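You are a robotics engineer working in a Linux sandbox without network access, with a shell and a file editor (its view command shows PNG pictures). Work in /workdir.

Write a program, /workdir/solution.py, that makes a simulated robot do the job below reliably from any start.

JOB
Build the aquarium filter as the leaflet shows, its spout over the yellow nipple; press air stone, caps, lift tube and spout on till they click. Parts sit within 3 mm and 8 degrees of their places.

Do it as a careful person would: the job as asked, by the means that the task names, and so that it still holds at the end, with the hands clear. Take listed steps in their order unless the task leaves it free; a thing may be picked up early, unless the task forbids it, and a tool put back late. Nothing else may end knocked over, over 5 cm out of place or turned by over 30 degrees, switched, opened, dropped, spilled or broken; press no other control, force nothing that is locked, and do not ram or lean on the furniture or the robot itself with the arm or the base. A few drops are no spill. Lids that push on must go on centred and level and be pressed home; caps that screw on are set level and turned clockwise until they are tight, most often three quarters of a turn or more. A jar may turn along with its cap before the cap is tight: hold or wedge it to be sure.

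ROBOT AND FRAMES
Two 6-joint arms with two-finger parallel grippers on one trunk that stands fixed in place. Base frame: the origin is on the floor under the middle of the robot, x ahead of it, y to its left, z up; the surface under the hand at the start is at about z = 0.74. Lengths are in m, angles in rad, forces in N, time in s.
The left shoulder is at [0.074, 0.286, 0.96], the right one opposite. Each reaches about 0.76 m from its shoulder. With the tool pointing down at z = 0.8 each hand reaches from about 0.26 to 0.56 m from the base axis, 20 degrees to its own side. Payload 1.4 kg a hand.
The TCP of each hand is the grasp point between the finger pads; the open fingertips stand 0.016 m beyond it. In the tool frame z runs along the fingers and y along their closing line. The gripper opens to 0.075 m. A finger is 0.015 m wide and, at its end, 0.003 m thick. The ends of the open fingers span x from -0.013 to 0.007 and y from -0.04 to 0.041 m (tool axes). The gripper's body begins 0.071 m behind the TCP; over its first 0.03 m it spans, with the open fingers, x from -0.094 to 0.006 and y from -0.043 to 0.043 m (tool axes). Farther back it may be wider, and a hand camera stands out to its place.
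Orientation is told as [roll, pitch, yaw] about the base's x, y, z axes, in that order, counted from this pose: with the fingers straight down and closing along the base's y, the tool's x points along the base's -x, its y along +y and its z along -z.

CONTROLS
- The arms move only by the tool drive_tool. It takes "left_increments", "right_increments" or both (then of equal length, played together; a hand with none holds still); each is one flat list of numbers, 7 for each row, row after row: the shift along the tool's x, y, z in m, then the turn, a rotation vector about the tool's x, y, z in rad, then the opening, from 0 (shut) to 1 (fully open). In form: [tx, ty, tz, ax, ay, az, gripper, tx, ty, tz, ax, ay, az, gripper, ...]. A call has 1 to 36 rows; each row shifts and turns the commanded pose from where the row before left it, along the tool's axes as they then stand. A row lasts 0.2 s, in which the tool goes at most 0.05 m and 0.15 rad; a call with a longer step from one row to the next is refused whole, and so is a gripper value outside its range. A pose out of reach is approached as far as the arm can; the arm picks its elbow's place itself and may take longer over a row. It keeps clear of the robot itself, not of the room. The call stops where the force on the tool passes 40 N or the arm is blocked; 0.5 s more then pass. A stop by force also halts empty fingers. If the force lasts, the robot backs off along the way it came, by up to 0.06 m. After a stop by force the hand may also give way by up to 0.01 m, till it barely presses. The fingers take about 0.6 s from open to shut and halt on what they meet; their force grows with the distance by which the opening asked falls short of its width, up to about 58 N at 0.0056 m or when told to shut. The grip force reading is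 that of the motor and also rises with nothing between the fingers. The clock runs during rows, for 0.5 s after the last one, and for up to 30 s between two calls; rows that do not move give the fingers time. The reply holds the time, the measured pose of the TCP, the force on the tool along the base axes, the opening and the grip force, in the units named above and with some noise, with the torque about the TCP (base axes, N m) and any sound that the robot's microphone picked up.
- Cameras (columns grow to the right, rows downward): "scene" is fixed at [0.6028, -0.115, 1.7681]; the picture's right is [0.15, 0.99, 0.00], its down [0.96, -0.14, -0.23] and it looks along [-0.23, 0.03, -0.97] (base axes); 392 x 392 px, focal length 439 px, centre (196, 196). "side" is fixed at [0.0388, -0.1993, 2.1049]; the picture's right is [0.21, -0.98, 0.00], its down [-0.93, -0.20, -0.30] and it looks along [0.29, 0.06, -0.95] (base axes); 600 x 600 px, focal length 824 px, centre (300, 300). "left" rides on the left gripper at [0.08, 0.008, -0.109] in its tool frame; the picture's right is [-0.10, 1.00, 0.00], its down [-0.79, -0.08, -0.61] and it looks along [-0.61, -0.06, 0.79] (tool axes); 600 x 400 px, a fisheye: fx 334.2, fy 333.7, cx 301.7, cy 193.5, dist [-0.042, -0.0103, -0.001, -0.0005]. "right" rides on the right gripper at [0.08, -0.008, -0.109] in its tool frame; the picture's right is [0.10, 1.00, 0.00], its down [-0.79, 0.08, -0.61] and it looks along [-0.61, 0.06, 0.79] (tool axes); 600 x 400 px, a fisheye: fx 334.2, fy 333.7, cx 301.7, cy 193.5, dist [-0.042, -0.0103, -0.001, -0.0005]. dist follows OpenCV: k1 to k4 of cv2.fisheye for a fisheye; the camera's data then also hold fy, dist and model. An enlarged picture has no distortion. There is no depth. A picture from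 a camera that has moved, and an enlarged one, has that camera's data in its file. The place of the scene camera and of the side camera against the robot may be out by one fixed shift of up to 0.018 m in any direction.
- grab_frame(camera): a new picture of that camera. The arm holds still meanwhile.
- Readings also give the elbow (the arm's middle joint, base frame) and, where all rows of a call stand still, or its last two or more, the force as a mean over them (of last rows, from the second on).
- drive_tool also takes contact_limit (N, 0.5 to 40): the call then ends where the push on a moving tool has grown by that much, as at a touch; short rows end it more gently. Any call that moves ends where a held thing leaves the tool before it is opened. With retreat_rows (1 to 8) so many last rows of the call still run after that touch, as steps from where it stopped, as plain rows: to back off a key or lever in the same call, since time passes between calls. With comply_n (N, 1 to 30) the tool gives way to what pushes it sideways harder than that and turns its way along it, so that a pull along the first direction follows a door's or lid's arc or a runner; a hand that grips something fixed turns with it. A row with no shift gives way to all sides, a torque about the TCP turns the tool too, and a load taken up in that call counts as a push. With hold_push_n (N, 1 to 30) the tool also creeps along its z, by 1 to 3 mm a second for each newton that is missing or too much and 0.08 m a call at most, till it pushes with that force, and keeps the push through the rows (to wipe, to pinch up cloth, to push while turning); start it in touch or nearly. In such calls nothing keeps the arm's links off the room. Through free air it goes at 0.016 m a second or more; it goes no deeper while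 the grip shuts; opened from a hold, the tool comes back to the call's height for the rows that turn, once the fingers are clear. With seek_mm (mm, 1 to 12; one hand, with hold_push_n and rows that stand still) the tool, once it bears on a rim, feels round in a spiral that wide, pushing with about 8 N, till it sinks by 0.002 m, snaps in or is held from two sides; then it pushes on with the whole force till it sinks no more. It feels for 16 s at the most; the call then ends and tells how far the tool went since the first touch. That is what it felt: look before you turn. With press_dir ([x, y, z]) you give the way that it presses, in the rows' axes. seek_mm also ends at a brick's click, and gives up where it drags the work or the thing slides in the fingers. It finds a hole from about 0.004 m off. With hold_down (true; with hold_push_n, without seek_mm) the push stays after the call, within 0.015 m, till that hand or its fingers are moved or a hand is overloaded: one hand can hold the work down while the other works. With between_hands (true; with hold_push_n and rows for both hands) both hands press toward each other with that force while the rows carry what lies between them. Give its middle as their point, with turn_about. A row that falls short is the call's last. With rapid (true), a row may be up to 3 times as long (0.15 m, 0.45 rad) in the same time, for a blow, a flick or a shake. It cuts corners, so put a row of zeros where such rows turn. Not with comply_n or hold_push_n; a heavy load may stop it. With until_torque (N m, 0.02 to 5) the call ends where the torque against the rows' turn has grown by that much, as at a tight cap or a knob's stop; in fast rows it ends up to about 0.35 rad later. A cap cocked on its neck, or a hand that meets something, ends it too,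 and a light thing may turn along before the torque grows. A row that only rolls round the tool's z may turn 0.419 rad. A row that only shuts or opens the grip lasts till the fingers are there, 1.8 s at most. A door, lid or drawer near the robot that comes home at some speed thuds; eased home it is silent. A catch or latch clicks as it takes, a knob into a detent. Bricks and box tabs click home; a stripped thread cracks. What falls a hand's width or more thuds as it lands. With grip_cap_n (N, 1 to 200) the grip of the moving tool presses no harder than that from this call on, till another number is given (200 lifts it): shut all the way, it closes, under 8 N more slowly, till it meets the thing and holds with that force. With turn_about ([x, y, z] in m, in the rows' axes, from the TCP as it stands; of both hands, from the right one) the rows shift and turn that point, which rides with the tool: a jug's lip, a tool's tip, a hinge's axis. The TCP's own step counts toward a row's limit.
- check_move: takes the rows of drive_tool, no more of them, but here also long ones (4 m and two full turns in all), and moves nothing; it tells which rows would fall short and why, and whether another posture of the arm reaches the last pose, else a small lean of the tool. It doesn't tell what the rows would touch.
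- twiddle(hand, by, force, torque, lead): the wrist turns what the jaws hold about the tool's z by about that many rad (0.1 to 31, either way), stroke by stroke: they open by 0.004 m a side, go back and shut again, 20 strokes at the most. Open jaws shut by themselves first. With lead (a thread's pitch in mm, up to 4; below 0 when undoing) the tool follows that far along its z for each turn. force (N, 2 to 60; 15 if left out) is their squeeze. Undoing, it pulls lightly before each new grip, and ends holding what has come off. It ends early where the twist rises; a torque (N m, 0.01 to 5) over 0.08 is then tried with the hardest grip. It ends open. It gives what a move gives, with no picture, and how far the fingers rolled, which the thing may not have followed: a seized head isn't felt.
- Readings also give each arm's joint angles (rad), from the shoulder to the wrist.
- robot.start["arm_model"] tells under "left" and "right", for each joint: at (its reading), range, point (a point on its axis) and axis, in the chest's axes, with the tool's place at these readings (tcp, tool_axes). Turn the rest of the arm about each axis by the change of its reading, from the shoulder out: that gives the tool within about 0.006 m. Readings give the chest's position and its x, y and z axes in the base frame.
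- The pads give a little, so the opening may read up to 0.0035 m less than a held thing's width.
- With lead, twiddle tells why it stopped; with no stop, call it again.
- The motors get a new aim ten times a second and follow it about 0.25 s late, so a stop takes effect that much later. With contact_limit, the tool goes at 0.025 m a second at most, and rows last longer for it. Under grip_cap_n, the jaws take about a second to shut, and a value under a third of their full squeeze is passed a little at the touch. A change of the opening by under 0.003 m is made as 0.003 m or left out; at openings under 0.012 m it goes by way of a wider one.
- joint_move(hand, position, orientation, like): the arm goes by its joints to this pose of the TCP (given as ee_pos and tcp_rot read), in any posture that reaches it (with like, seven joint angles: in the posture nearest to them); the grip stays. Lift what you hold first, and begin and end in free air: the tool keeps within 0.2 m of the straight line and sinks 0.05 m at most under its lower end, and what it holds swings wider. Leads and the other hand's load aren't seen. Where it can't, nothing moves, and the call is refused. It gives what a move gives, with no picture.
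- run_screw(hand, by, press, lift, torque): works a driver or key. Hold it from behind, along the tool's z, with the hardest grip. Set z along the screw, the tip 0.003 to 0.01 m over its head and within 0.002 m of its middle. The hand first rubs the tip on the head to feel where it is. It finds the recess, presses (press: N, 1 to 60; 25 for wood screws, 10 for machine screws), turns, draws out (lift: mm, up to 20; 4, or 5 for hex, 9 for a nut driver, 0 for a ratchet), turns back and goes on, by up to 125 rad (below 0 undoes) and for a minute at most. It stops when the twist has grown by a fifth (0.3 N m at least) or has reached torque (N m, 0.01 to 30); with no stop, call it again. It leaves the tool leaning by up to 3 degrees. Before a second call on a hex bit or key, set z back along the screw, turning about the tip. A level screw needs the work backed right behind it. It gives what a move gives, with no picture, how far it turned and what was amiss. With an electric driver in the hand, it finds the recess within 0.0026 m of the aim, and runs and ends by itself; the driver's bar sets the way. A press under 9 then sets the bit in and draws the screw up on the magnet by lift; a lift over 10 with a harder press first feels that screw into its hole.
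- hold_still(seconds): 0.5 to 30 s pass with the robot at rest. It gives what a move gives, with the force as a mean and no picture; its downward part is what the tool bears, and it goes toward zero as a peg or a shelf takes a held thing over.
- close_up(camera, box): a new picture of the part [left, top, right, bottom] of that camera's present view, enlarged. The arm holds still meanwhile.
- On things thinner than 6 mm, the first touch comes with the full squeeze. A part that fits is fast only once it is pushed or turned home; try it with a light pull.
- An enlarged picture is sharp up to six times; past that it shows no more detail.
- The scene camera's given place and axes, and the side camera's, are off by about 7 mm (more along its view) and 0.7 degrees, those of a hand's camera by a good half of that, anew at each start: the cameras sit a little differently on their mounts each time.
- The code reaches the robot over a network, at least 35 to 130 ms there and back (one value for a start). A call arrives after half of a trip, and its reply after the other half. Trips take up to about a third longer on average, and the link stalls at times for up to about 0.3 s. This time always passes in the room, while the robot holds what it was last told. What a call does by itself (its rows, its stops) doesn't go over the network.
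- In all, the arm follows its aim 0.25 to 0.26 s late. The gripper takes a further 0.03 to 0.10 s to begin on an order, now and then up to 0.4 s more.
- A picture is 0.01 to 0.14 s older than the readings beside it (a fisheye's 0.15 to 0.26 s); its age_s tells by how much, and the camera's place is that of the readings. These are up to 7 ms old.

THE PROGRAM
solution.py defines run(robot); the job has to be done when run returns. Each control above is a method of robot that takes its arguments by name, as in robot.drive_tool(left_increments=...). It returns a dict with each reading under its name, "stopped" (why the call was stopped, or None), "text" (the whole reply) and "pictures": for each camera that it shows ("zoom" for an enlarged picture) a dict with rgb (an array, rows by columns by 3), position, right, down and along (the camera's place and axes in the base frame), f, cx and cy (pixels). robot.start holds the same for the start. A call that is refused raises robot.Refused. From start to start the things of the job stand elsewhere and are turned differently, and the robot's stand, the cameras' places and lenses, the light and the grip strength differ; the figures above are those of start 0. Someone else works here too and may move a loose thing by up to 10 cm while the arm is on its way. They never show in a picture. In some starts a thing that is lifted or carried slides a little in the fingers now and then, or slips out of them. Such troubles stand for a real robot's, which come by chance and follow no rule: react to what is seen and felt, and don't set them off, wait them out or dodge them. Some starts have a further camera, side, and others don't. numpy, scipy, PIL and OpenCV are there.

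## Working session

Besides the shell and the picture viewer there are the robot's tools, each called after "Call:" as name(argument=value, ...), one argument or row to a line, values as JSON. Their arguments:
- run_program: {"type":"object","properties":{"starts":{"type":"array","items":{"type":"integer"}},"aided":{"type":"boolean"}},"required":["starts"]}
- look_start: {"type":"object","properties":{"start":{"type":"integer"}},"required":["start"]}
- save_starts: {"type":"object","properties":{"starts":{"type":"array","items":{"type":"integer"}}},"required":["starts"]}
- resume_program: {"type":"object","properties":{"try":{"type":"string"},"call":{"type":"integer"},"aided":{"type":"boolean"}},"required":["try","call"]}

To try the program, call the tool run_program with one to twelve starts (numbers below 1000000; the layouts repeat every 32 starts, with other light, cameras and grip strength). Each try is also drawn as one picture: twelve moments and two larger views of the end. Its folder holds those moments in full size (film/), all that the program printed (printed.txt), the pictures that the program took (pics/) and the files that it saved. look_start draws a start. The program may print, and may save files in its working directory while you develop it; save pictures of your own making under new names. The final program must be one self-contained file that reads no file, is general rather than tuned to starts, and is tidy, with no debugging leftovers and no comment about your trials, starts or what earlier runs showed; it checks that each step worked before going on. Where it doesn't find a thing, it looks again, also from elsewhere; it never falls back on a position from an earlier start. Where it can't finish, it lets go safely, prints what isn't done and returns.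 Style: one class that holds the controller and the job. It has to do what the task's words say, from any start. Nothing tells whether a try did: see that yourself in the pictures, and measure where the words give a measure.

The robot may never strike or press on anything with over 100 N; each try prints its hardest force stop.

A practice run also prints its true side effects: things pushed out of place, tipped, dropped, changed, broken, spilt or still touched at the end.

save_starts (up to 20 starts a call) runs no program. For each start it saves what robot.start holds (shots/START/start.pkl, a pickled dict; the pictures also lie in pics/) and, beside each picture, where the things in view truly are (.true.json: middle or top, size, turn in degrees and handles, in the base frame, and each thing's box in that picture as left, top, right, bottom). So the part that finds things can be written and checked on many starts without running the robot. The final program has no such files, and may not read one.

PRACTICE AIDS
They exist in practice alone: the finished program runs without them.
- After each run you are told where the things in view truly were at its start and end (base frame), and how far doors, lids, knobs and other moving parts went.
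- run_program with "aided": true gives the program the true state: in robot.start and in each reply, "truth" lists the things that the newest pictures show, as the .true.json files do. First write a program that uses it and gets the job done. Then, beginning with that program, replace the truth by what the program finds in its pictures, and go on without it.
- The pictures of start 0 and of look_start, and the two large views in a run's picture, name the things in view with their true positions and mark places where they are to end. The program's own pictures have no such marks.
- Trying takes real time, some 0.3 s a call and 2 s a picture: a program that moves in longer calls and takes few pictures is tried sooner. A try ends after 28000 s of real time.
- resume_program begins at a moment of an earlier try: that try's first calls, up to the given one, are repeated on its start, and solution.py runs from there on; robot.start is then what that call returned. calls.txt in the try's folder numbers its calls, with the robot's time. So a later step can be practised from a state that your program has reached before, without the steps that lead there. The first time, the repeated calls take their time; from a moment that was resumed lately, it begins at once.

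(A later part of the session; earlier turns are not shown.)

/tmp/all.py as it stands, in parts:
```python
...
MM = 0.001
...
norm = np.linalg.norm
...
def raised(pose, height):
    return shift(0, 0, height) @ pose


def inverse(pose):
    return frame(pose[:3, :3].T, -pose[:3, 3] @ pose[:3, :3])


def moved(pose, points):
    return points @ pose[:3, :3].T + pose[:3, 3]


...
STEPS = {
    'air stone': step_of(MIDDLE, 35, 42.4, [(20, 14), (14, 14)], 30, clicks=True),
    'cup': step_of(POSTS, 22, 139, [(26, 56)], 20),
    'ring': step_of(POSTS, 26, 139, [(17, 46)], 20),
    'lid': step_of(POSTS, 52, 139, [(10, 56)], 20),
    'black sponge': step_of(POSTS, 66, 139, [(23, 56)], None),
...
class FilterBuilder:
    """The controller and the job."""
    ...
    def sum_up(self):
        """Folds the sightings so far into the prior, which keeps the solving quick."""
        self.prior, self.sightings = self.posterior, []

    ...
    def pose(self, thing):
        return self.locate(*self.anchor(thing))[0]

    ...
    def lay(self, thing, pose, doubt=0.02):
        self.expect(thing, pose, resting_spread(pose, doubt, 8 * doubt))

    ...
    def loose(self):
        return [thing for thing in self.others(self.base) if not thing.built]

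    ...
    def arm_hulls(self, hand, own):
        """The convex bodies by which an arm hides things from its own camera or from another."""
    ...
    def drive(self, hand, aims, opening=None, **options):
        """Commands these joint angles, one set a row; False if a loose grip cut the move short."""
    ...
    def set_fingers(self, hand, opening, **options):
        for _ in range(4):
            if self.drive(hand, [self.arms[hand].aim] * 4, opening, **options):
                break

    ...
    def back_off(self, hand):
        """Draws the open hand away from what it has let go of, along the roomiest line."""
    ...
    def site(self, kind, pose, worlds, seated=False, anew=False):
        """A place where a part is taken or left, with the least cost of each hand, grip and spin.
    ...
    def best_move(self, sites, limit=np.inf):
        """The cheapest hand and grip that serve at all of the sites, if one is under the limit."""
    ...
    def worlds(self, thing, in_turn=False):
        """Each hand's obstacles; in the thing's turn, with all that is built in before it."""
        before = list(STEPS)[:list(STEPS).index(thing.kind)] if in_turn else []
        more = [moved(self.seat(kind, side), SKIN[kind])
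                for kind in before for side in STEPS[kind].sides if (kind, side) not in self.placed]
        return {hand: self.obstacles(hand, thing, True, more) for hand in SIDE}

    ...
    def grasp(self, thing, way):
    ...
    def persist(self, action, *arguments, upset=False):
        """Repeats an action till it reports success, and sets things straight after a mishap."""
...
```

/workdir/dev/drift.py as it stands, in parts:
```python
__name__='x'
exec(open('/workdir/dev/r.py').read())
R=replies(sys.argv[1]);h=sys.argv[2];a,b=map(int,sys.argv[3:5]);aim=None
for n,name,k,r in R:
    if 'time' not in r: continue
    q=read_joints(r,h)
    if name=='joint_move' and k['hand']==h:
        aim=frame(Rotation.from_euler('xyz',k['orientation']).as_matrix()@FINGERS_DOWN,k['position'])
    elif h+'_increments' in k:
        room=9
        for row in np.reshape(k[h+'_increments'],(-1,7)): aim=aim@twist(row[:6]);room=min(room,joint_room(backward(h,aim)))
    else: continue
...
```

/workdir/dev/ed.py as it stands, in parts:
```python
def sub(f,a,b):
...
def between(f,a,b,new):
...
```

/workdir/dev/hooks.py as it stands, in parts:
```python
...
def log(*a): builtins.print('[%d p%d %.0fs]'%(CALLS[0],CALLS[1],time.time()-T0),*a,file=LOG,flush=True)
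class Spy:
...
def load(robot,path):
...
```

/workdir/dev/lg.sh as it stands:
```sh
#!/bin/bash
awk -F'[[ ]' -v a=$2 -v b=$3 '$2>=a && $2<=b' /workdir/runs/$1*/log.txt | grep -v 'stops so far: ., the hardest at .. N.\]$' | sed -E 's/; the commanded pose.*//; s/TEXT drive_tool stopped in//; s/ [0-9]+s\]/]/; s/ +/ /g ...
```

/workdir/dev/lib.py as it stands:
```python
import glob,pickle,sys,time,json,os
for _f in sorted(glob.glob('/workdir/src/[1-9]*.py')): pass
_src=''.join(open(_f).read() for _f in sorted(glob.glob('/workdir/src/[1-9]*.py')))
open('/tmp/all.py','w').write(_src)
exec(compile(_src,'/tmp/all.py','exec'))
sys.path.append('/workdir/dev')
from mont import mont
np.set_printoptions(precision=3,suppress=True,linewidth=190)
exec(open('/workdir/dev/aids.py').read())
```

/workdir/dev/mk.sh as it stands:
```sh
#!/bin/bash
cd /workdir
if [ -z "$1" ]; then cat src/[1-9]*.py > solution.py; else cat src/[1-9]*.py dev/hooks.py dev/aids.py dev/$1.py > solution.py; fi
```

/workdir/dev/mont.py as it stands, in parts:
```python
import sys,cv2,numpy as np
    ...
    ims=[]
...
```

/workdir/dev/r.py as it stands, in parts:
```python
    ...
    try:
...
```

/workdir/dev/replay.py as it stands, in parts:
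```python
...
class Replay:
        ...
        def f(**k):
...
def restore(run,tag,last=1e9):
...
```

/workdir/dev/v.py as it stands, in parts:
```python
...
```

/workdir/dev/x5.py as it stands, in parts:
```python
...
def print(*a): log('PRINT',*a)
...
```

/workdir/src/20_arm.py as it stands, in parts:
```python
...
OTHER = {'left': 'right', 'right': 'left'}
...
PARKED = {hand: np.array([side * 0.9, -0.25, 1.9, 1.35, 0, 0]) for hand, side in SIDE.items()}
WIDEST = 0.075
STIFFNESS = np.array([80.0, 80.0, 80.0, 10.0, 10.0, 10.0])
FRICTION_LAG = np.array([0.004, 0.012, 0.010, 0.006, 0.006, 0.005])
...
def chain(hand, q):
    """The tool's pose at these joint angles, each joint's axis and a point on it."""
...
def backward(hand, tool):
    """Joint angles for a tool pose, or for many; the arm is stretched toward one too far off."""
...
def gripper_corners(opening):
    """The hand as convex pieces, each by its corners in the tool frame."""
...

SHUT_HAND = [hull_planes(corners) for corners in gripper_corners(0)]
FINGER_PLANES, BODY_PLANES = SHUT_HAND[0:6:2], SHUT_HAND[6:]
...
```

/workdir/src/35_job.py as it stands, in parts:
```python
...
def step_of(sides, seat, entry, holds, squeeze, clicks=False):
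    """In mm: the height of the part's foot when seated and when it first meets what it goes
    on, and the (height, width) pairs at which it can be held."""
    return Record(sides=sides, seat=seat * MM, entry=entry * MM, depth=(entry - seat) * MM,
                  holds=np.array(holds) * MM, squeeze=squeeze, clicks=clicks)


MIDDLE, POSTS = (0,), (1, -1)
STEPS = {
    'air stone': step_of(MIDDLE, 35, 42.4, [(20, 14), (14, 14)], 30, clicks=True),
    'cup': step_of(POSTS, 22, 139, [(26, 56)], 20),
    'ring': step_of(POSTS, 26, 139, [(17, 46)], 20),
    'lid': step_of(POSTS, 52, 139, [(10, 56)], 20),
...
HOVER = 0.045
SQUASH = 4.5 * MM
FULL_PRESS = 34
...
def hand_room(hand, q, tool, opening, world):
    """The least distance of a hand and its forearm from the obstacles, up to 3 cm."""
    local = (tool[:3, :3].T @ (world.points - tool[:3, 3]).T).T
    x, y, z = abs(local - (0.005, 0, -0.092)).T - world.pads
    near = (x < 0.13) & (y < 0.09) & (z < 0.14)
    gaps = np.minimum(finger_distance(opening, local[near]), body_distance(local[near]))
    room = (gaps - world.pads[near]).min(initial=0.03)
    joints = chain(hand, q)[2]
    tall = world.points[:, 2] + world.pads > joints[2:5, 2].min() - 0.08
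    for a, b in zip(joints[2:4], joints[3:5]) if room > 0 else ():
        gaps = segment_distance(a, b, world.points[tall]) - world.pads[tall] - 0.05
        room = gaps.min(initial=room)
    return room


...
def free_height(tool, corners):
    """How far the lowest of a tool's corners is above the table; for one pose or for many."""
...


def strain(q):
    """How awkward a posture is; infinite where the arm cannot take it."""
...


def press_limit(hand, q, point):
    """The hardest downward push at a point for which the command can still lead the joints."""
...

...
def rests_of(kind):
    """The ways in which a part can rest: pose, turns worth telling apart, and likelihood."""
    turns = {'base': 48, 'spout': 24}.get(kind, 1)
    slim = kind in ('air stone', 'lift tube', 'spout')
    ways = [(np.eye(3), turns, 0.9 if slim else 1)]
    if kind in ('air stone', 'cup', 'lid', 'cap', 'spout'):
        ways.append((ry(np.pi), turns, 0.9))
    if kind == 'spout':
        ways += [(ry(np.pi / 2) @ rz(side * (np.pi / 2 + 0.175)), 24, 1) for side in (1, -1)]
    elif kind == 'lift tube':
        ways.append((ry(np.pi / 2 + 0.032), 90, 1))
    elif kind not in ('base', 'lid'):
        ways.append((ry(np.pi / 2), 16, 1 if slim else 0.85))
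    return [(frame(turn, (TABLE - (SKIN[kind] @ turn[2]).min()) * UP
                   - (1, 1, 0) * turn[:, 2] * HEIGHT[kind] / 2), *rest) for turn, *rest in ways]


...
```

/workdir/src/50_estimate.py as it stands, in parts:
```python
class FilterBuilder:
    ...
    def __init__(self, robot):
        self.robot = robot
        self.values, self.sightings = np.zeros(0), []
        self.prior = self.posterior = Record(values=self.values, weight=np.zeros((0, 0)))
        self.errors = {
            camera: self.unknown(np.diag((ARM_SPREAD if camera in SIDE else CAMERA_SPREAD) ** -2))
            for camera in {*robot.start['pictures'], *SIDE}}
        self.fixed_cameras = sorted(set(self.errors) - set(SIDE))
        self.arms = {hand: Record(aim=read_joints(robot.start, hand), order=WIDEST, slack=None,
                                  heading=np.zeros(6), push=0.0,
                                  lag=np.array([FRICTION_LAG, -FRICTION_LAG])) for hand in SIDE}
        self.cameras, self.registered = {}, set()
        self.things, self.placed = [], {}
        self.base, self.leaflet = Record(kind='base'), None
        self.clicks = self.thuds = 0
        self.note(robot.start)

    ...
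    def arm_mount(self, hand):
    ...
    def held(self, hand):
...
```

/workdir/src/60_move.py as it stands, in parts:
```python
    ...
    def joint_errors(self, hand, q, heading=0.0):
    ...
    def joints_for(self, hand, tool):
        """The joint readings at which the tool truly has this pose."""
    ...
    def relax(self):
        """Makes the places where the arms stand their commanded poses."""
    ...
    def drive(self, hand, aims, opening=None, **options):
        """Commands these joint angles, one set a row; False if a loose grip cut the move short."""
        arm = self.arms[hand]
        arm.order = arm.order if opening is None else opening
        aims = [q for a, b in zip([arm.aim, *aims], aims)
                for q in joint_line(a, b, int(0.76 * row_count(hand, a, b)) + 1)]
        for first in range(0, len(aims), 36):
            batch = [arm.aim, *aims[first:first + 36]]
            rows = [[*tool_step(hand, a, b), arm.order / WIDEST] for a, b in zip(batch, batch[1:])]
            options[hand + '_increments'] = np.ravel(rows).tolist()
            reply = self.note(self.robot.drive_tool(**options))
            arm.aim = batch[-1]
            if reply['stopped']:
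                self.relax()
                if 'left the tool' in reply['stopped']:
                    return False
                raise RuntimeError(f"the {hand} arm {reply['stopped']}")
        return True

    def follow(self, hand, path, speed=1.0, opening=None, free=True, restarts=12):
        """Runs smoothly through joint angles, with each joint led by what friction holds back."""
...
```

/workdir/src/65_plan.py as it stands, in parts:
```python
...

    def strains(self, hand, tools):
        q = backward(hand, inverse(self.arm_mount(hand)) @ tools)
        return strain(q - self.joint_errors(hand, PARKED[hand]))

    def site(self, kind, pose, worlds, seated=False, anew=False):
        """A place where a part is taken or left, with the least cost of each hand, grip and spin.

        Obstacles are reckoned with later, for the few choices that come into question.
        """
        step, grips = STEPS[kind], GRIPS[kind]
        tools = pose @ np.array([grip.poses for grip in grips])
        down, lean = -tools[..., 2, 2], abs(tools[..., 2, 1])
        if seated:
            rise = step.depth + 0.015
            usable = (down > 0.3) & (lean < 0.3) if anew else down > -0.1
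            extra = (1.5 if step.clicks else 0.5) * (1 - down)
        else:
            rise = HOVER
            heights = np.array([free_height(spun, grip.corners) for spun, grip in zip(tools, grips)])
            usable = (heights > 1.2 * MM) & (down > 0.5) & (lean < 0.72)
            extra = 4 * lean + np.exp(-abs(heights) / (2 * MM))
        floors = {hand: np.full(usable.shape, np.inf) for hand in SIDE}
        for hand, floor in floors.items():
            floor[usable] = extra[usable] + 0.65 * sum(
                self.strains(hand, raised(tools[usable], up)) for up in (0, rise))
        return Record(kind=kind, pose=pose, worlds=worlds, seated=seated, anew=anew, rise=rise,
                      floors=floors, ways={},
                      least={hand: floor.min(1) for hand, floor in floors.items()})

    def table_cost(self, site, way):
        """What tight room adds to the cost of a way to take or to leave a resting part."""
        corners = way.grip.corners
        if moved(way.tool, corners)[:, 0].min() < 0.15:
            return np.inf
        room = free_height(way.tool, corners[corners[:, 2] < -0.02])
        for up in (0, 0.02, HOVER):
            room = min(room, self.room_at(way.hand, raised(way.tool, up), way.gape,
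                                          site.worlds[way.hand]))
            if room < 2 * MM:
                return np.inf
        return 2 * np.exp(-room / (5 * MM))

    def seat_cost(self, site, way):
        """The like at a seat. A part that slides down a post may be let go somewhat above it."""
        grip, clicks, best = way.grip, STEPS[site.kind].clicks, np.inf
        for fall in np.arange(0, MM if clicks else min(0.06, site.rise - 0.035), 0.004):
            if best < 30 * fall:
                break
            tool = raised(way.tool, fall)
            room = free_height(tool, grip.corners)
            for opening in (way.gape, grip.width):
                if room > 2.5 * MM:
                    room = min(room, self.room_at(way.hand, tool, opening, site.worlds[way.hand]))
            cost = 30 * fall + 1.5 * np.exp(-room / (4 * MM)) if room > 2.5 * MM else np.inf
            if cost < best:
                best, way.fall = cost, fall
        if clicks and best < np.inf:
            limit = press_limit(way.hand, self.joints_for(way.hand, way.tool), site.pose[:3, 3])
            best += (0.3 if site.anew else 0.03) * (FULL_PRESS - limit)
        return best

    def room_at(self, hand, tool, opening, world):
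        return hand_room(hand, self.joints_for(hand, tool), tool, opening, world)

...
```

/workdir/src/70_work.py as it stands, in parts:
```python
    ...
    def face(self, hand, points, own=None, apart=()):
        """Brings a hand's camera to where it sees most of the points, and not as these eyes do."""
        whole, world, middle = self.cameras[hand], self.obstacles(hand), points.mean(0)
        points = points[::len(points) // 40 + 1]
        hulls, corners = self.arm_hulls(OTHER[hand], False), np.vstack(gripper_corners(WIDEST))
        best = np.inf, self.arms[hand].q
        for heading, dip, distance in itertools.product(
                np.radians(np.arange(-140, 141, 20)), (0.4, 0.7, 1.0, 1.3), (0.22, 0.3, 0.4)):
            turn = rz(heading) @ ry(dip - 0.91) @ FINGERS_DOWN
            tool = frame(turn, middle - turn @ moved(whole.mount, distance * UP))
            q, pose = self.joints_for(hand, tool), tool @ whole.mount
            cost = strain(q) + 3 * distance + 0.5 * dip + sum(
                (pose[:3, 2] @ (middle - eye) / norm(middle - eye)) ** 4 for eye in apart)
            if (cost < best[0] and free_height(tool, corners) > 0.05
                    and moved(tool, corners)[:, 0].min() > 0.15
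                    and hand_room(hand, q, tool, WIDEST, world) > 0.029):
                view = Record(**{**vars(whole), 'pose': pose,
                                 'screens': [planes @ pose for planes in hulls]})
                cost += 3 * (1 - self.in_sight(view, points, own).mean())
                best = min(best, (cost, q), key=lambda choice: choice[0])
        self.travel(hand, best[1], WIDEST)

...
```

View /workdir/pics/v.jpg

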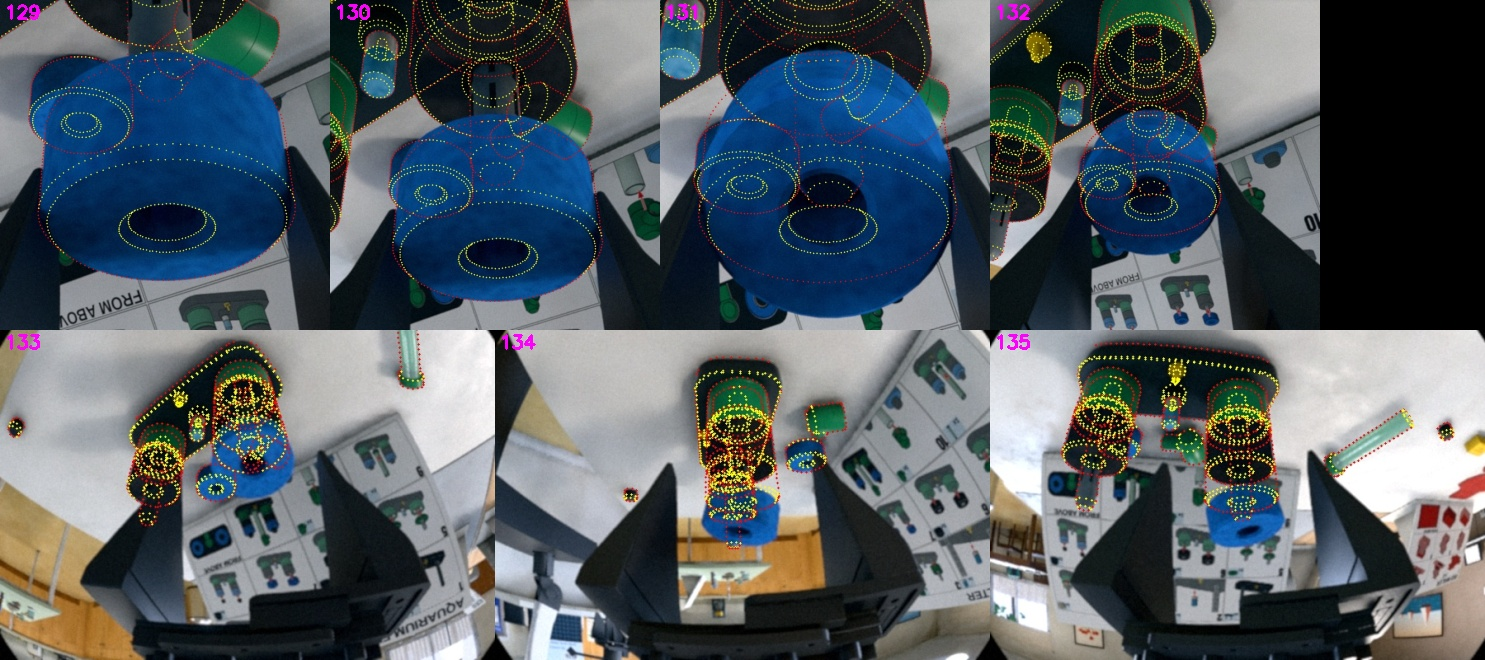

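```bash
cd /workdir && cat > /tmp/a.py <<'E'
import glob,re
out=[]
for d in sorted(glob.glob('/workdir/runs/0[12][790]_*')):
    L=open(d+'/log.txt').read().split('\n')
    for i,l in enumerate(L):
        m=re.search(r'grasp (\w+) sponge \w+ w ([\d.]+)',l)
        if m:
            tilt=[re.search(r'tilts \[ *([\d.]+)',x)[1] for x in L[:i] if 'PLAN' in x and 'tilts' in x][-1]
            s=''
            for x in L[i+1:]:
                if 'lower' in x: s+=' >'+re.search(r'over (\S+)',x)[1]
                elif 'lean 3' in x: s+=' L'
                elif 'left the tool' in x: s+=' T'
                elif 'look' in x and '>' in s and '*' in x: s+=' '+re.search(r'\*\w+:(\S+)',x)[1]
                elif 'INSPECT' in x: s+=' '+x.split()[-1];break
                elif 'PRINT' in x: s+=' '+x[-25:];break
            out.append((float(m[2]),m[1][:4],tilt,d[-11:].replace('_start',':'),l.split()[0][1:],s))
for o in sorted(out): print(*o)
E
python3 /tmp/a.py
```

```text
50.0 blac 30.1 020:67 454  L >58.8 0.11/57%/140 0.12/62%/112 T >-18.8 True
50.0 blac 30.1 020:67 493  >66.5 0.62/53%/106 0.62/60%/48 >-0.5 True
50.0 blac 42. 020:72 280  L >33.7 0.14/50%/19 0.12/55%/9 >-17.0 ponge is not on the base.
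50.2 blac 24. 020:69 564  L >53.8 0.27/58%/102 0.33/63%/102 T >-8.2 ponge is not on the base.
50.2 blac 24.1 020:66 351  L >64.7 0.08/61%/26 0.09/65%/25 L L L >-6.1 True
50.3 blac 29.9 020:68 486  >65.5 0.18/58%/52 0.15/62%/18 >5.2 True
50.5 blue 18.1 020:66 505  L >16.0 0.16/58%/16 0.35/63%/181 >-33.7  is now the measured one.
51.0 blue 24. 020:68 521  >26.9 0.30/69%/74 0.34/72%/5 >-1.6 True
51.2 blac 24.1 020:69 530  >65.8 0.27/62%/39 L >53.6 True
51.3 blac 41.9 020:71 341  >66.2 0.28/60%/97 0.16/64%/19 >3.0 True
51.3 blue 24. 020:67 527  >29.8 0.40/60%/12 >0.5 True
51.3 blue 42. 020:67 563  L >28.1 0.50/63%/82 0.50/66%/66 T L >9.1 True
51.4 blac 30.1 020:66 399  L >42.6 0.26/58%/90 0.23/64%/67  is not seen in the hand.
51.4 blac 48.1 020:66 463  >65.7 0.53/83%/4 T T L >-4.2 True
51.4 blue 54. 020:71 736  L T >23.8 0.40/63%/141 0.38/68%/120 L >-8.5 True
51.5 blac 24. 020:71 303  >64.4 0.37/60%/111 0.34/65%/68 T >0.5 True
51.5 blue 30. 019:65 566  >-2.3 True
51.7 blac 48. 020:68 422  T >65.9 0.57/74%/211 0.51/75%/133 >3.3 True
51.7 blue 24. 020:68 554  >30.8 0.46/62%/11 T >4.2 True
51.7 blue 24. 020:71 371  L T >24.8 0.14/59%/20 0.10/65%/4 L >24.4 ponge is not on the base.
51.7 blue 30.1 020:66 608  >29.6 0.43/58%/71 0.44/64%/45 >1.3 True
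52.0 blac 18.1 019:64 293  >1.1 True
52.2 blue 35.9 019:65 361  >3.0 True
52.4 blac 11.9 019:65 327  >-1.8 True
52.4 blac 24.2 019:64 265  >-0.8 True
52.4 blue 11.9 019:65 417  L >14.3 0.09/76%/36 0.06/74%/50 0.27/76%/604 0.07/80%/3130 L >12.3 T 0.46/76%/0 0.32/71%/12 0.27/66%/12 0.20/64%/202 >-1.7 ponge is not on the base.
53.1 blac 53.9 019:65 300  >1.7 True
53.1 blue 36.1 019:64 325  >4.6 True
53.3 blue 12. 019:64 375  >1.4 True
53.4 blue 24. 020:71 713  L >-1.7 True
54.3 blue 30.1 019:65 522   is not seen in the hand.
```

```bash
cd /workdir && grep CHECKPOINT runs/020_start72/log.txt | tr '\n' ' '; head -3 runs/020_start72/calls.txt; cat > dev/x7.py <<'E'
exec(open('/workdir/dev/x5.py').read()) if 0 else None
E
cat dev/x5.py > dev/x7.py; cat >> dev/x7.py <<'E'
def run(robot):
    robot=Spy(robot);B=load(robot,'/workdir/runs/020_start72/ck_black1.pkl')
    try:
      for kind in ('black sponge','blue sponge'):
        for thing in [t for t in B.loose() if t.kind==kind]:
            move=B.best_move([B.site(kind,B.pose(thing),B.worlds(thing))]);way=move.take;h=way.hand;arm=B.arms[h];rest=B.pose(thing)
            B.grasp(thing,way)
            for cap in (1,1,1,1.5,1.5,2,2,3):
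                B.set_fingers(h,0.064,grip_cap_n=200)
                B.set_fingers(h,0,grip_cap_n=cap);w=arm.opening;f=robot.last[h+'_finger_force']
                B.set_fingers(h,0)
                log('CAP',kind,cap,'%.1f %.1f -> %.1f %.1f'%(w*1e3,f,arm.opening*1e3,robot.last[h+'_finger_force']))
            for order in (55,54,53,52,51,49):
                B.set_fingers(h,0.060,grip_cap_n=200)
                B.set_fingers(h,order*MM);w=arm.opening;fs=[]
                for i in range(4): B.drive(h,[arm.aim]);fs.append(robot.last[h+'_finger_force'])
                log('ORD',kind,order,'%.1f -> %.1f'%(w*1e3,arm.opening*1e3),fs)
            B.set_fingers(h,way.gape);B.lay(thing,rest,3*MM);B.back_off(h)
    except Exception: log(traceback.format_exc())
E
dev/mk.sh x7
```

```text
[62 p42 150s] CHECKPOINT airs0 [98 p52 226s] CHECKPOINT cup1 [128 p60 293s] CHECKPOINT cup-1 [158 p68 366s] CHECKPOINT ring1 [188 p78 461s] CHECKPOINT ring-1 [215 p86 564s] CHECKPOINT lid1 [241 p94 621s] CHECKPOINT lid-1 [267 p102 683s] CHECKPOINT black1 1 0.8 s joint_move
2 1.5 s joint_move
3 4.5 s drive_tool
```

Call:
resume_program(
  try="020_start72",
  call=267,
  aided=true,
)

```text
start 72: the program ran to its end; ended at 891 s after 338 calls; force stops 0; side effects: none; picture: runs/022_start72/film.png
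truly, at the start (base frame, m): green media cup middle [0.41, 0.138, 0.758], turned -99.0 degrees; ceramic filter ring middle [0.381, -0.006, 0.752], turned 72.0 degrees; green cup lid middle [0.497, 0.151, 0.747], turned 36.0 degrees; coarse black sponge middle [0.305, 0.186, 0.757], turned -124.0 degrees; fine blue sponge middle [0.635, 0.336, 0.752], turned -146.0 degrees; green media cup middle [0.311, -0.187, 0.758], turned 172.0 degrees; ceramic filter ring middle [0.395, -0.166, 0.752], turned -81.0 degrees; green cup lid middle [0.274, -0.016, 0.747], turned -64.0 degrees; coarse black sponge middle [0.682, -0.304, 0.757], turned -118.0 degrees; fine blue sponge middle [0.544, -0.289, 0.752], turned -128.0 degrees; black end cap middle [0.611, 0.224, 0.748], turned 6.0 degrees; black end cap middle [0.565, -0.149, 0.748], turned -168.0 degrees; blue air stone middle [0.43, 0.267, 0.747], turned 71.0 degrees; clear lift tube middle [0.502, 0.268, 0.755], turned 142.0 degrees; green outlet spout middle [0.594, 0.098, 0.755], turned 95.0 degrees; weighted filter base middle [0.48, -0.01, 0.81], turned -90.0 degrees
truly, at the end (base frame, m): green media cup middle [0.48, 0.05, 0.78], turned -101.0 degrees; ceramic filter ring middle [0.48, 0.05, 0.778], turned 72.0 degrees; green cup lid middle [0.48, 0.05, 0.799], turned 20.0 degrees; coarse black sponge middle [0.308, 0.188, 0.757], turned -130.0 degrees; fine blue sponge middle [0.635, 0.336, 0.752], turned -149.0 degrees; green media cup middle [0.48, -0.071, 0.78], turned 157.0 degrees; ceramic filter ring middle [0.48, -0.07, 0.778], turned -68.0 degrees; green cup lid middle [0.48, -0.07, 0.799], turned -93.0 degrees; coarse black sponge middle [0.685, -0.303, 0.757], turned -109.0 degrees; fine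 blue sponge middle [0.544, -0.289, 0.752], turned -137.0 degrees; black end cap middle [0.611, 0.224, 0.748], turned 6.0 degrees; black end cap middle [0.565, -0.149, 0.748], turned -168.0 degrees; blue air stone middle [0.48, -0.01, 0.789], turned -149.0 degrees; clear lift tube middle [0.502, 0.268, 0.755], turned 142.0 degrees; green outlet spout middle [0.594, 0.098, 0.755], turned 95.0 degrees; weighted filter base middle [0.48, -0.01, 0.81], turned -90.0 degrees
```

```bash
cd /workdir && grep -E "CAP|ORD|grasp|Error|line " runs/022*/log.txt | sed -E 's/^\[[^]]*\] //; s/ sponge//' | tr '\n' ';' | cut -c1-6000
```

```text
  grasp black right w 50.0;CAP black 1 50.3 0.5 -> 50.3 0.3;CAP black 1 51.1 0.7 -> 47.4 1.0;CAP black 1 50.3 0.5 -> 50.3 0.2;CAP black 1.5 50.3 1.0 -> 45.5 1.9;CAP black 1.5 46.2 5.0 -> 45.9 2.2;CAP black 2 44.0 3.9 -> 43.7 2.4;CAP black 2 48.5 1.8 -> 43.7 2.2;CAP black 3 47.7 12.5 -> 44.8 2.0;ORD black 55 54.8 -> 54.8 [0.6, 0.2, 0.5, 0.2];ORD black 54 53.6 -> 53.6 [1.0, 0.8, 0.6, 0.7];ORD black 53 52.9 -> 52.9 [1.2, 0.8, 0.8, 1.0];ORD black 52 51.1 -> 51.1 [1.0, 0.8, 1.1, 0.7];ORD black 51 49.6 -> 49.6 [1.0, 1.4, 1.3, 1.0];ORD black 49 47.7 -> 47.7 [1.5, 1.2, 0.9, 1.1];  grasp black right w 50.0;CAP black 1 55.1 0.7 -> 55.1 1.0;CAP black 1 54.4 1.5 -> 54.4 1.3;CAP black 1 52.9 1.4 -> 52.9 1.1;CAP black 1.5 51.4 9.3 -> 48.5 1.1;CAP black 1.5 50.7 0.7 -> 46.2 1.4;CAP black 2 48.8 1.4 -> 44.0 2.5;CAP black 2 47.7 9.1 -> 46.2 1.9;CAP black 3 45.9 5.7 -> 41.4 2.3;ORD black 55 55.1 -> 55.1 [0.0, 0.1, 0.1, 0.0];ORD black 54 55.1 -> 55.1 [0.0, 0.0, 0.1, 0.1];ORD black 53 53.3 -> 52.5 [0.1, 0.9, 0.5, 0.9];ORD black 52 51.8 -> 51.8 [0.6, 0.2, 0.5, 0.6];ORD black 51 50.0 -> 50.0 [0.4, 0.5, 0.3, 0.9];ORD black 49 48.8 -> 48.8 [2.3, 2.0, 2.1, 2.1];  grasp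 blue left w 51.1;CAP blue 1 52.5 1.5 -> 52.5 1.5;CAP blue 1 51.8 2.0 -> 51.8 1.3;CAP blue 1 52.2 1.1 -> 51.8 0.9;CAP blue 1.5 50.0 0.8 -> 50.0 0.6;CAP blue 1.5 48.5 1.3 -> 48.5 1.7;CAP blue 2 49.6 3.5 -> 49.2 2.3;CAP blue 2 48.5 1.7 -> 48.5 1.3;CAP blue 3 47.7 2.2 -> 43.7 2.7;ORD blue 55 54.8 -> 54.8 [0.1, 0.0, 0.0, 0.0];ORD blue 54 54.0 -> 54.0 [1.5, 1.2, 1.6, 1.1];ORD blue 53 54.0 -> 54.0 [0.0, 0.1, 0.0, 0.1];ORD blue 52 50.7 -> 51.1 [2.2, 2.3, 3.5, 4.2];ORD blue 51 51.4 -> 51.4 [4.0, 4.2, 2.7, 3.9];ORD blue 49 48.8 -> 48.8 [1.0, 1.2, 1.3, 1.6];  grasp blue right w 51.4;CAP blue 1 50.3 1.0 -> 50.3 1.1;CAP blue 1 51.8 1.4 -> 51.8 2.1;CAP blue 1 51.1 1.9 -> 51.1 0.8;CAP blue 1.5 48.8 2.4 -> 48.8 0.4;CAP blue 1.5 47.0 1.5 -> 47.0 1.3;CAP blue 2 48.5 1.0 -> 44.0 2.3;CAP blue 2 48.5 1.3 -> 43.7 2.5;CAP blue 3 46.6 1.5 -> 43.7 2.4;ORD blue 55 54.8 -> 54.8 [0.7, 0.5, 0.5, 0.5];ORD blue 54 54.0 -> 54.0 [1.1, 1.6, 1.0, 1.0];ORD blue 53 51.8 -> 51.8 [1.7, 1.1, 1.2, 1.9];ORD blue 52 51.8 -> 51.8 [1.0, 1.2, 1.0, 1.3];ORD blue 51 49.6 -> 49.6 [1.4, 0.8, 1.5, 1.6];ORD blue 49 48.8 -> 48.8 [1.4, 1.5, 1.7, 1.6];
```

```bash
cd /workdir && dev/lg.sh 020_start69 599 634 330; dev/lg.sh 020_start72 309 375 330; ls runs/020_start72/m* | head -5
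```

```text
[599 p324] look right [ 0.2 -0. -0.3] base:0.54/59%/2 +blac:0.14/92%/91
[599 p324] PRINT Trying again: the black sponge is not on the base.
[601 p324] STOCK () {'thorough': 0}
[629 p351] STOCK done; missing [] base[476. 44. 1.] spout[600. 105. 16.] blue sponge[558. 370. 0.] cap[ 313. -132. 0.] lift tube[470. 273. 17.] blue sponge[ 635. -279. 0.] cap[ 480. -114. 0.] black sponge[410. -54. -0.]
[629 p351] PLAN black sponge -1 [410.2 -54.5 -0. ] cost 0.6 right seat tilts [42. 42.1] fall 0.004 w 56.0 1.2s
[631 p352] look right [-0.2 -0.5 0.2] base:0.58/33%/2 +cup:0.41/51%/4 blac:0.15/100%/7282
[631 p352] PRINT Trying again: the black sponge is not where it was.
[633 p352] STOCK () {'thorough': 0}
[309 p114] look right [0. 0.2 0.2] base:0.57/67%/3 +blac:0.15/93%/820
[309 p114] PRINT Trying again: the black sponge is not on the base.
[311 p114] STOCK () {'thorough': 0}
[375 p161] STOCK done; missing ['black sponge'] base[467. 2. 1.] lift tube[548. 235. 17.] blue sponge[623. 348. -0.] spout[562. 97. 16.] cap[ 553. -138. 0.] black sponge[ 671. -294. -0.] blue sponge[ 532. -279. -0.] cap[599. 236. 0.]
runs/020_start72/m021_scene.jpg
runs/020_start72/m028_side.jpg
runs/020_start72/m140_scene.jpg
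runs/020_start72/m147_side.jpg
runs/020_start72/m190_scene.jpg
```

```bash
cd /workdir && python3 dev/v.py 020_start69 400 352 && cp pics/v.jpg pics/v1.jpg && python3 dev/v.py 020_start72 400 114 && python3 -c "
import cv2,numpy as np
cv2.imwrite('pics/v.jpg',np.hstack([cv2.imread('pics/v1.jpg'),cv2.imread('pics/v.jpg')]))"
```

```text
(no output)
```

View /workdir/pics/v.jpg

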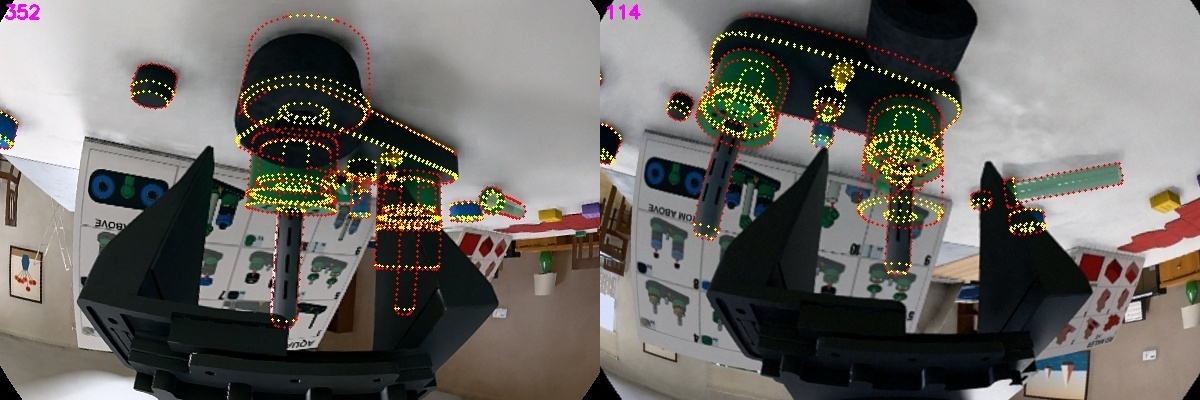

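```bash
cd /workdir && python3 dev/r.py 020_start71 left 382-390 | cut -c1-150; python3 dev/drift.py 020_start71 left 382 390; for r in 66 67 68 69 70 71 72 73; do grep -E "lean|lower" runs/020_start$r/log.txt | awk '/lean 3 /{n++} /lower/{k=$5; if(n)printf "%s:%d ",k,n; n=0}'; echo; done
```

```text
382 drive 3 t620 [-0.384  0.737  1.087  0.915  0.086  0.141] [0.524 0.104 0.914] F [-5.1, 1.8, -1.8] w 51.7/51.7 g 1.2 
383 drive 3 t621 [-0.385  0.737  1.11   0.888  0.089  0.14 ] [0.524 0.102 0.908] F [1.6, -0.5, 2.3] w 51.7/51.7 g 1.0 
384 drive 3 t622 [-0.383  0.739  1.124  0.868  0.089  0.14 ] [0.526 0.103 0.904] F [1.1, -0.4, 1.3] w 51.7/51.7 g 1.8 
385 drive 3 t624 [-0.381  0.738  1.129  0.862  0.089  0.14 ] [0.526 0.104 0.903] F [0.2, -0.3, 2.0] w 51.7/51.7 g 1.1 
386 drive 3 t625 [-0.381  0.742  1.138  0.867  0.084  0.14 ] [0.523 0.106 0.899] F [2.0, -0.8, 1.1] w 51.7/51.7 g 0.8 
387 drive 3 t626 [-0.382  0.745  1.138  0.873  0.086  0.14 ] [0.522 0.106 0.897] F [-0.2, 0.2, 1.4] w 52.0/51.7 g 2.8 stopped in row 2 (left hand): th
388 joint 0 t627 [-0.382  0.745  1.138  0.873  0.086  0.14 ] [0.521 0.106 0.897] F [-1.8, 0.6, -1.0] w 52.0/0.0 g 2.5 
389 joint 0 t627 [-0.382  0.745  1.138  0.873  0.086  0.14 ] [0.521 0.106 0.897] F [-0.5, 0.8, 0.5] w 52.0/0.0 g 2.6 
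390 drive 3 t629 [-0.382  0.745  1.138  0.873  0.086  0.14 ] [0.521 0.106 0.897] F [-1.4, -0.4, 0.8] w 52.0/51.7 g 2.2 
382 drive [ 2. -0. -5.  2.  7. -1.] [-384.  737. 1087.  915.   86.  141.] room 0.619  []
383 drive [ 1. 15. -4. -1.  8. -9.] [-385.  737. 1110.  888.   89.  140.] room 0.638  []
384 drive [-2. 14.  1. -1.  2. -0.] [-383.  739. 1124.  868.   89.  140.] room 0.661  []
385 drive [-1. 16.  4. -4.  2.  0.] [-381.  738. 1129.  862.   89.  140.] room 0.676  []
386 drive [-0. 15.  3. 14.  3.  0.] [-381.  742. 1138.  867.   84.  140.] room 0.655  []
387 drive [ 0. 39. 27. 35. -5.  0.] [-382.  745. 1138.  873.   86.  140.] room 0.628 stopped in row 2 (left hand): the held t []
388 joint [ 0. -0. -0.  0. -0.  0.] [-382.  745. 1138.  873.   86.  140.] room 0.628  []
390 drive [-0. -0.  0.  0. -0. -0.] [-382.  745. 1138.  873.   86.  140.] room 0.663  []
black:1 black:3 black:1 black:1 blue:1 
air:1 black:1 blue:1 blue:1 
air:1 lid:1 spout:1 
air:1 black:1 black:1 
air:1 
blue:1 blue:1 blue:1 blue:1 blue:1 
black:1 
```

```bash
cd /workdir && dev/lg.sh 020_start71 806 824 150; dev/lg.sh 020_start71 945 986 150
```

```text
[807 p354] settle tol 1.0 miss 0.4 in 2
[808 p354] grasp cap right w 25.7
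[810 p355] look right [0.3 0.1 0.5] *cap:0.80/48%/0
[812 p356] look right [-0. 0.6 0.6] *cap:0.51/60%/1 +lid:0.37/32%/5 +cap:0.48/100%/0
[813 p357] look right [ 0. -0.6 -0.5] *cap:0.46/47%/1
[814 p357] settle tol 1.5 miss 1.2 in 1
[815 p358] look right [-0.1 0.5 0.2] *cap:0.44/56%/0
[817 p359] look left [0.1 0.1 0.2] base:0.63/43%/8 +lid:0.37/33%/2 +blac:0.43/46%/2
[818 p360] look left [-0.1 -0. -0.4] *cap:0.53/45%/1
[819 p360] settle tol 0.5 miss 0.3 in 1
[821 p360] lower cap [ -0.2 -59.6 142.2] -> [ 0.1 -59.6 132.4] tilt [-0.2 -0.5] over 4.8 True
[822 p361] look right [ 0. -0.7 -0.2] *cap:0.18/47%/1
[823 p362] look right [-0.1 0.2 0.1] *cap:0.17/60%/0
[823 p362] PRINT Trying again: the cap is not seen in the hand.
[967 p454] STOCK done; missing [] base[532. 43. 1.] cap[373. 73. 0.] spout[654. 78. 16.] lift tube[645. 282. 17.]
[967 p454] PLAN cap -1 [373.4 73.3 0.1] cost 2.2 right seat tilts [30. 30.3] fall 0.0 w 26.4 0.3s
[969 p455] look right [-0.3 0.2 -0. ] base:0.53/35%/17 lift:0.48/72%/2
[970 p455] settle tol 3.0 miss 1.6 in 1
[971 p456] look right [ 0.5 0.2 -0. ] cap:0.59/100%/9
[973 p456] settle tol 2.0 miss 0.3 in 2
[974 p456] settle tol 1.0 miss 0.9 in 1
[975 p456] grasp cap right w 25.7
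[977 p457] look right [-0.3 -0.2 0.1] *cap:0.55/43%/0
[979 p458] look right [0.2 0.1 0.4] *cap:0.48/54%/2
[980 p459] look right [-0.2 -0.1 -0.4] *cap:0.39/43%/0
[982 p460] look right [-0. 0.1 -0. ] *cap:0.23/70%/2 +cap:0.36/100%/2
[983 p461] look right [-0. -0.2 0.1] *cap:0.17/67%/41
[984 p462] look right [-0. -0. -0.] *cap:0.17/70%/12
[984 p462] PRINT Trying again: the cap does not go on.
[985 p462] PRINT Trying again: there is no place for the cap.
[986 p462] PRINT Trying again: there is no place for the cap.
```

```bash
cd /workdir && python3 dev/v.py 020_start71 300 355 357 358 361 362 457 459 461 462
```

```text
(no output)
```

View /workdir/pics/v.jpg

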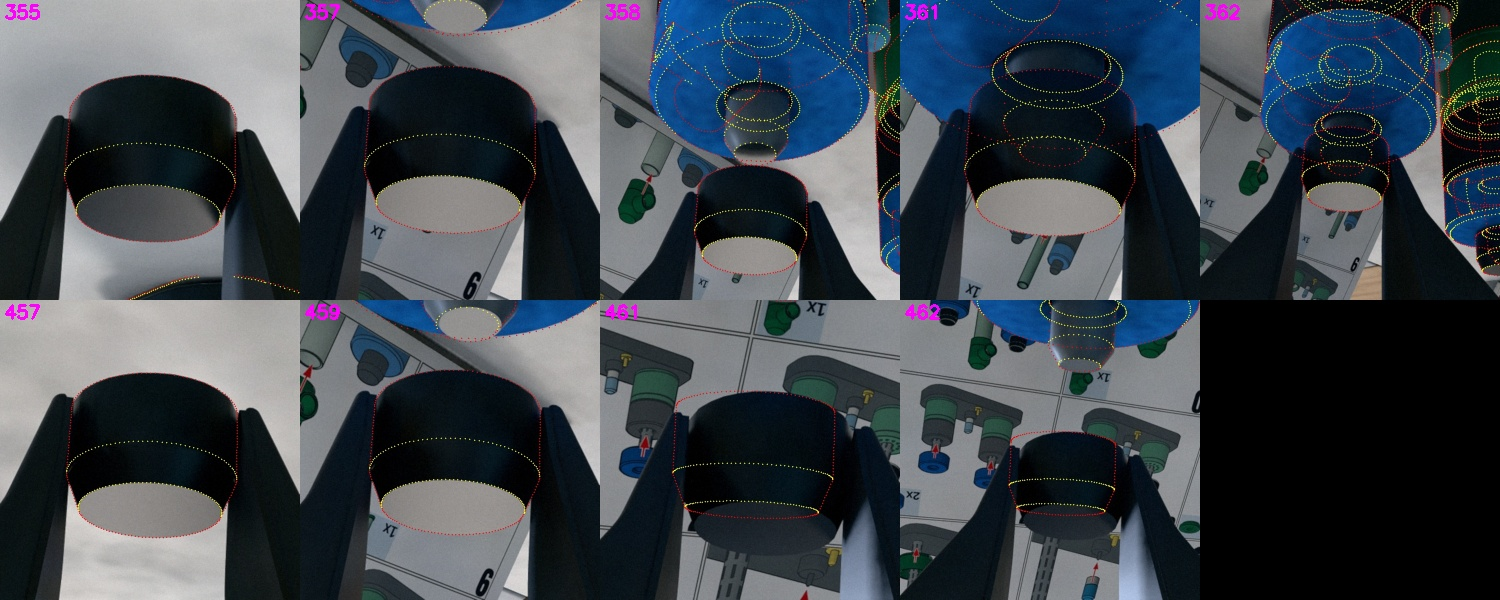

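```bash
cd /workdir && cp -r src old/src_020 && cat dev/lib.py | head -20 && cat > dev/dump.py <<'E'
exec(open('/workdir/dev/replay.py').read())
for run in sys.argv[1:]:
    B=restore(run,'airs0');out=[];old=FilterBuilder.look
    def look(camera,points=None,B=B):
        v=old(B,camera,points)
        out.append(dict(call=B.robot.i,file=B.robot.files[B.robot.i],white=B.cameras[camera].white,camera=camera,leaflet=B.leaflet.planes,
            view={k:getattr(v,k) for k in ('pose','focal','centre','lens','screens')},
            things=[(t.kind,B.pose(t),t.hand,t.built,(f.match,f.strain) if f else None) for t in B.things for f in [v.fits.get(id(t))]]))
        return v
    B.look=look
    try:
        for seat in [(kind,side) for kind,step in STEPS.items() for side in step.sides]:
            B.clicks=0;B.sum_up()
            if not B.persist(B.build_in,*seat): break
    except (Done,AssertionError,IndexError) as e: print(run,'ends',repr(e))
    pickle.dump(out,open('/workdir/dev/looks_%s.pkl'%run,'wb'));print(run,len(out))
E
(time python3 dev/dump.py 020_start66 020_start68 020_start70 020_start73 > /tmp/d1.txt 2>&1) 2>/tmp/t1 & (time python3 dev/dump.py 020_start67 020_start71 020_start69 020_start72 > /tmp/d2.txt 2>&1) 2>/tmp/t2; wait; grep -v Trying /tmp/d1.txt /tmp/d2.txt; cat /tmp/t1
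```

```text
import glob,pickle,sys,time,json,os
for _f in sorted(glob.glob('/workdir/src/[1-9]*.py')): pass
_src=''.join(open(_f).read() for _f in sorted(glob.glob('/workdir/src/[1-9]*.py')))
open('/tmp/all.py','w').write(_src)
exec(compile(_src,'/tmp/all.py','exec'))
sys.path.append('/workdir/dev')
from mont import mont
np.set_printoptions(precision=3,suppress=True,linewidth=190)
exec(open('/workdir/dev/aids.py').read())
Still running in the background as job /tmp/bash_jobs.1000/4f73428e6949 (pid 6655).
```

```bash
cd /workdir && ls -la dev/looks*; ps aux | grep dump.py | head -3; env | grep -i thread
```

```text
-rw-r--r-- 1 agent agent 1478939 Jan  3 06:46 dev/looks_020_start66.pkl
-rw-r--r-- 1 agent agent 1420912 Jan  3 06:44 dev/looks_020_start67.pkl
-rw-r--r-- 1 agent agent 1588604 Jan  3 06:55 dev/looks_020_start68.pkl
agent     6997  0.0  0.0   4320  2628 ?        S    06:56   0:00 grep dump.py
```

```bash
cd /workdir && cat > /tmp/e.py <<'E'
exec(open('/workdir/dev/ed.py').read())
sub('src/20_arm.py','''SHUT_HAND = [''','''OPEN_HAND = np.vstack(gripper_corners(WIDEST))
SHUT_HAND = [''')
sub('src/35_job.py','''    """In mm: the height of the part's foot when seated and when it first meets what it goes
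    on, and the (height, width) pairs at which it can be held."""
    return Record(sides=sides, seat=seat * MM, entry=entry * MM, depth=(entry - seat) * MM,
                  holds=np.array(holds) * MM, squeeze=squeeze, clicks=clicks)
''','''    """In mm: the height of the part's foot when seated and when it first meets what it goes
    on, and the (height, width) pairs at which it can be held.

    A part may slide the last of its way down a post by itself. A sponge has to do so from the
    post's tip on, as the grip narrows its hole.
    """
    falls = [0] if clicks else range(0, 60, 4) if squeeze else [entry - seat - 4.5]
    return Record(sides=sides, seat=seat * MM, entry=entry * MM, depth=(entry - seat) * MM,
                  holds=np.array(holds) * MM, falls=np.array(falls) * MM, squeeze=squeeze,
                  clicks=clicks)
''')
sub('src/35_job.py','SQUASH = 4.5 * MM','SQUASH = 4 * MM')
sub('src/35_job.py','''    """The least distance of a hand and its forearm from the obstacles, up to 3 cm."""
''','''    """The least distance of a hand and its forearm from the obstacles, up to 3 cm."""
    commanded, _, joints = chain(hand, q)
    to_trunk = (moved(commanded, OPEN_HAND)[:, ::2] - TRUNK_EDGE).max(1).min()
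''')
sub('src/35_job.py','''.min(initial=0.03)
    joints = chain(hand, q)[2]
''','''.min(initial=min(to_trunk, 0.03))
''')
sub('src/20_arm.py','''WIDEST = 0.075
''','''TRUNK_EDGE = (0.174, 0.885)
WIDEST = 0.075
''')
sub('src/35_job.py',"elif kind not in ('base', 'lid'):","elif kind != 'base':")
sub('src/65_plan.py','''        if moved(way.tool, corners)[:, 0].min() < 0.15:
            return np.inf
''','')
between('src/65_plan.py','    def seat_cost(','    def room_at(','''    def seat_cost(self, site, way):
        """The like at a seat, with the choice of how far over it the part is let go."""
        grip, step, best = way.grip, STEPS[site.kind], np.inf
        for fall, cost in zip(step.falls, 30 * (step.falls - step.falls[0])):
            if best < cost:
                break
            tool = raised(way.tool, fall)
            room = free_height(tool, grip.corners)
            for opening in (way.gape, grip.width):
                if room > 2.5 * MM:
                    room = min(room, self.room_at(way.hand, tool, opening, site.worlds[way.hand]))
            cost += 1.5 * np.exp(-room / (4 * MM)) if room > 2.5 * MM else np.inf
            if cost < best:
                best, way.fall = cost, fall
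        if step.clicks and best < np.inf:
            limit = press_limit(way.hand, self.joints_for(way.hand, way.tool), site.pose[:3, 3])
            best += (0.3 if site.anew else 0.03) * (FULL_PRESS - limit)
        return best

''')
sub('src/65_plan.py','''    def strains(self, hand, tools):
        q = backward(hand, inverse(self.arm_mount(hand)) @ tools)
        return strain(q - self.joint_errors(hand, PARKED[hand]))
''','''    def strains(self, hand, tools):
        """How awkward tool poses are, or how like those in which a step keeps going wrong."""
        q = backward(hand, inverse(self.arm_mount(hand)) @ tools)
        gaps = [norm((tools - poses[hand]) * (2, 2, 2, 6), axis=(-2, -1)) for poses in self.mishaps]
        return (strain(q - self.joint_errors(hand, PARKED[hand]))
                + sum(np.exp(-gap ** 2) for gap in gaps[1:]))
''')
sub('src/65_plan.py','''            rise = step.depth + 0.015
''','''            low, rise = step.falls[0], step.depth + 0.015
''')
sub('src/65_plan.py','''            rise = HOVER
''','''            low, rise = 0, HOVER
''')
sub('src/65_plan.py','for up in (0, rise))','for up in (low, rise))')
sub('src/50_estimate.py','self.things, self.placed = [], {}','self.things, self.placed, self.mishaps = [], {}, []')
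sub('src/60_move.py','''                raise RuntimeError(f"the {hand} arm {reply['stopped']}")
''','''                raise RuntimeError(f"the {hand} arm {reply['stopped']}")
            if 'out of reach' in reply['text']:
                self.relax()
''')
sub('src/70_work.py','''        hulls, corners = self.arm_hulls(OTHER[hand], False), np.vstack(gripper_corners(WIDEST))
        best = np.inf, self.arms[hand].q
''','''        hulls, best = self.arm_hulls(OTHER[hand], False), (np.inf, self.arms[hand].q)
''')
sub('src/70_work.py','cost = strain(q) + 3 * distance','cost = self.strains(hand, tool) + 3 * distance')
sub('src/70_work.py','''free_height(tool, corners) > 0.05
                    and moved(tool, corners)''','''free_height(tool, OPEN_HAND) > 0.05
                    and moved(tool, OPEN_HAND)''')
E
python3 /tmp/e.py; cat dev/ed.py
```

```text
def sub(f,a,b):
    s=open(f).read();assert s.count(a)==1,(f,a,s.count(a));open(f,'w').write(s.replace(a,b))
def between(f,a,b,new):
    s=open(f).read();i=s.index(a);j=s.index(b,i) if b else len(s);open(f,'w').write(s[:i]+new+s[j:])
```

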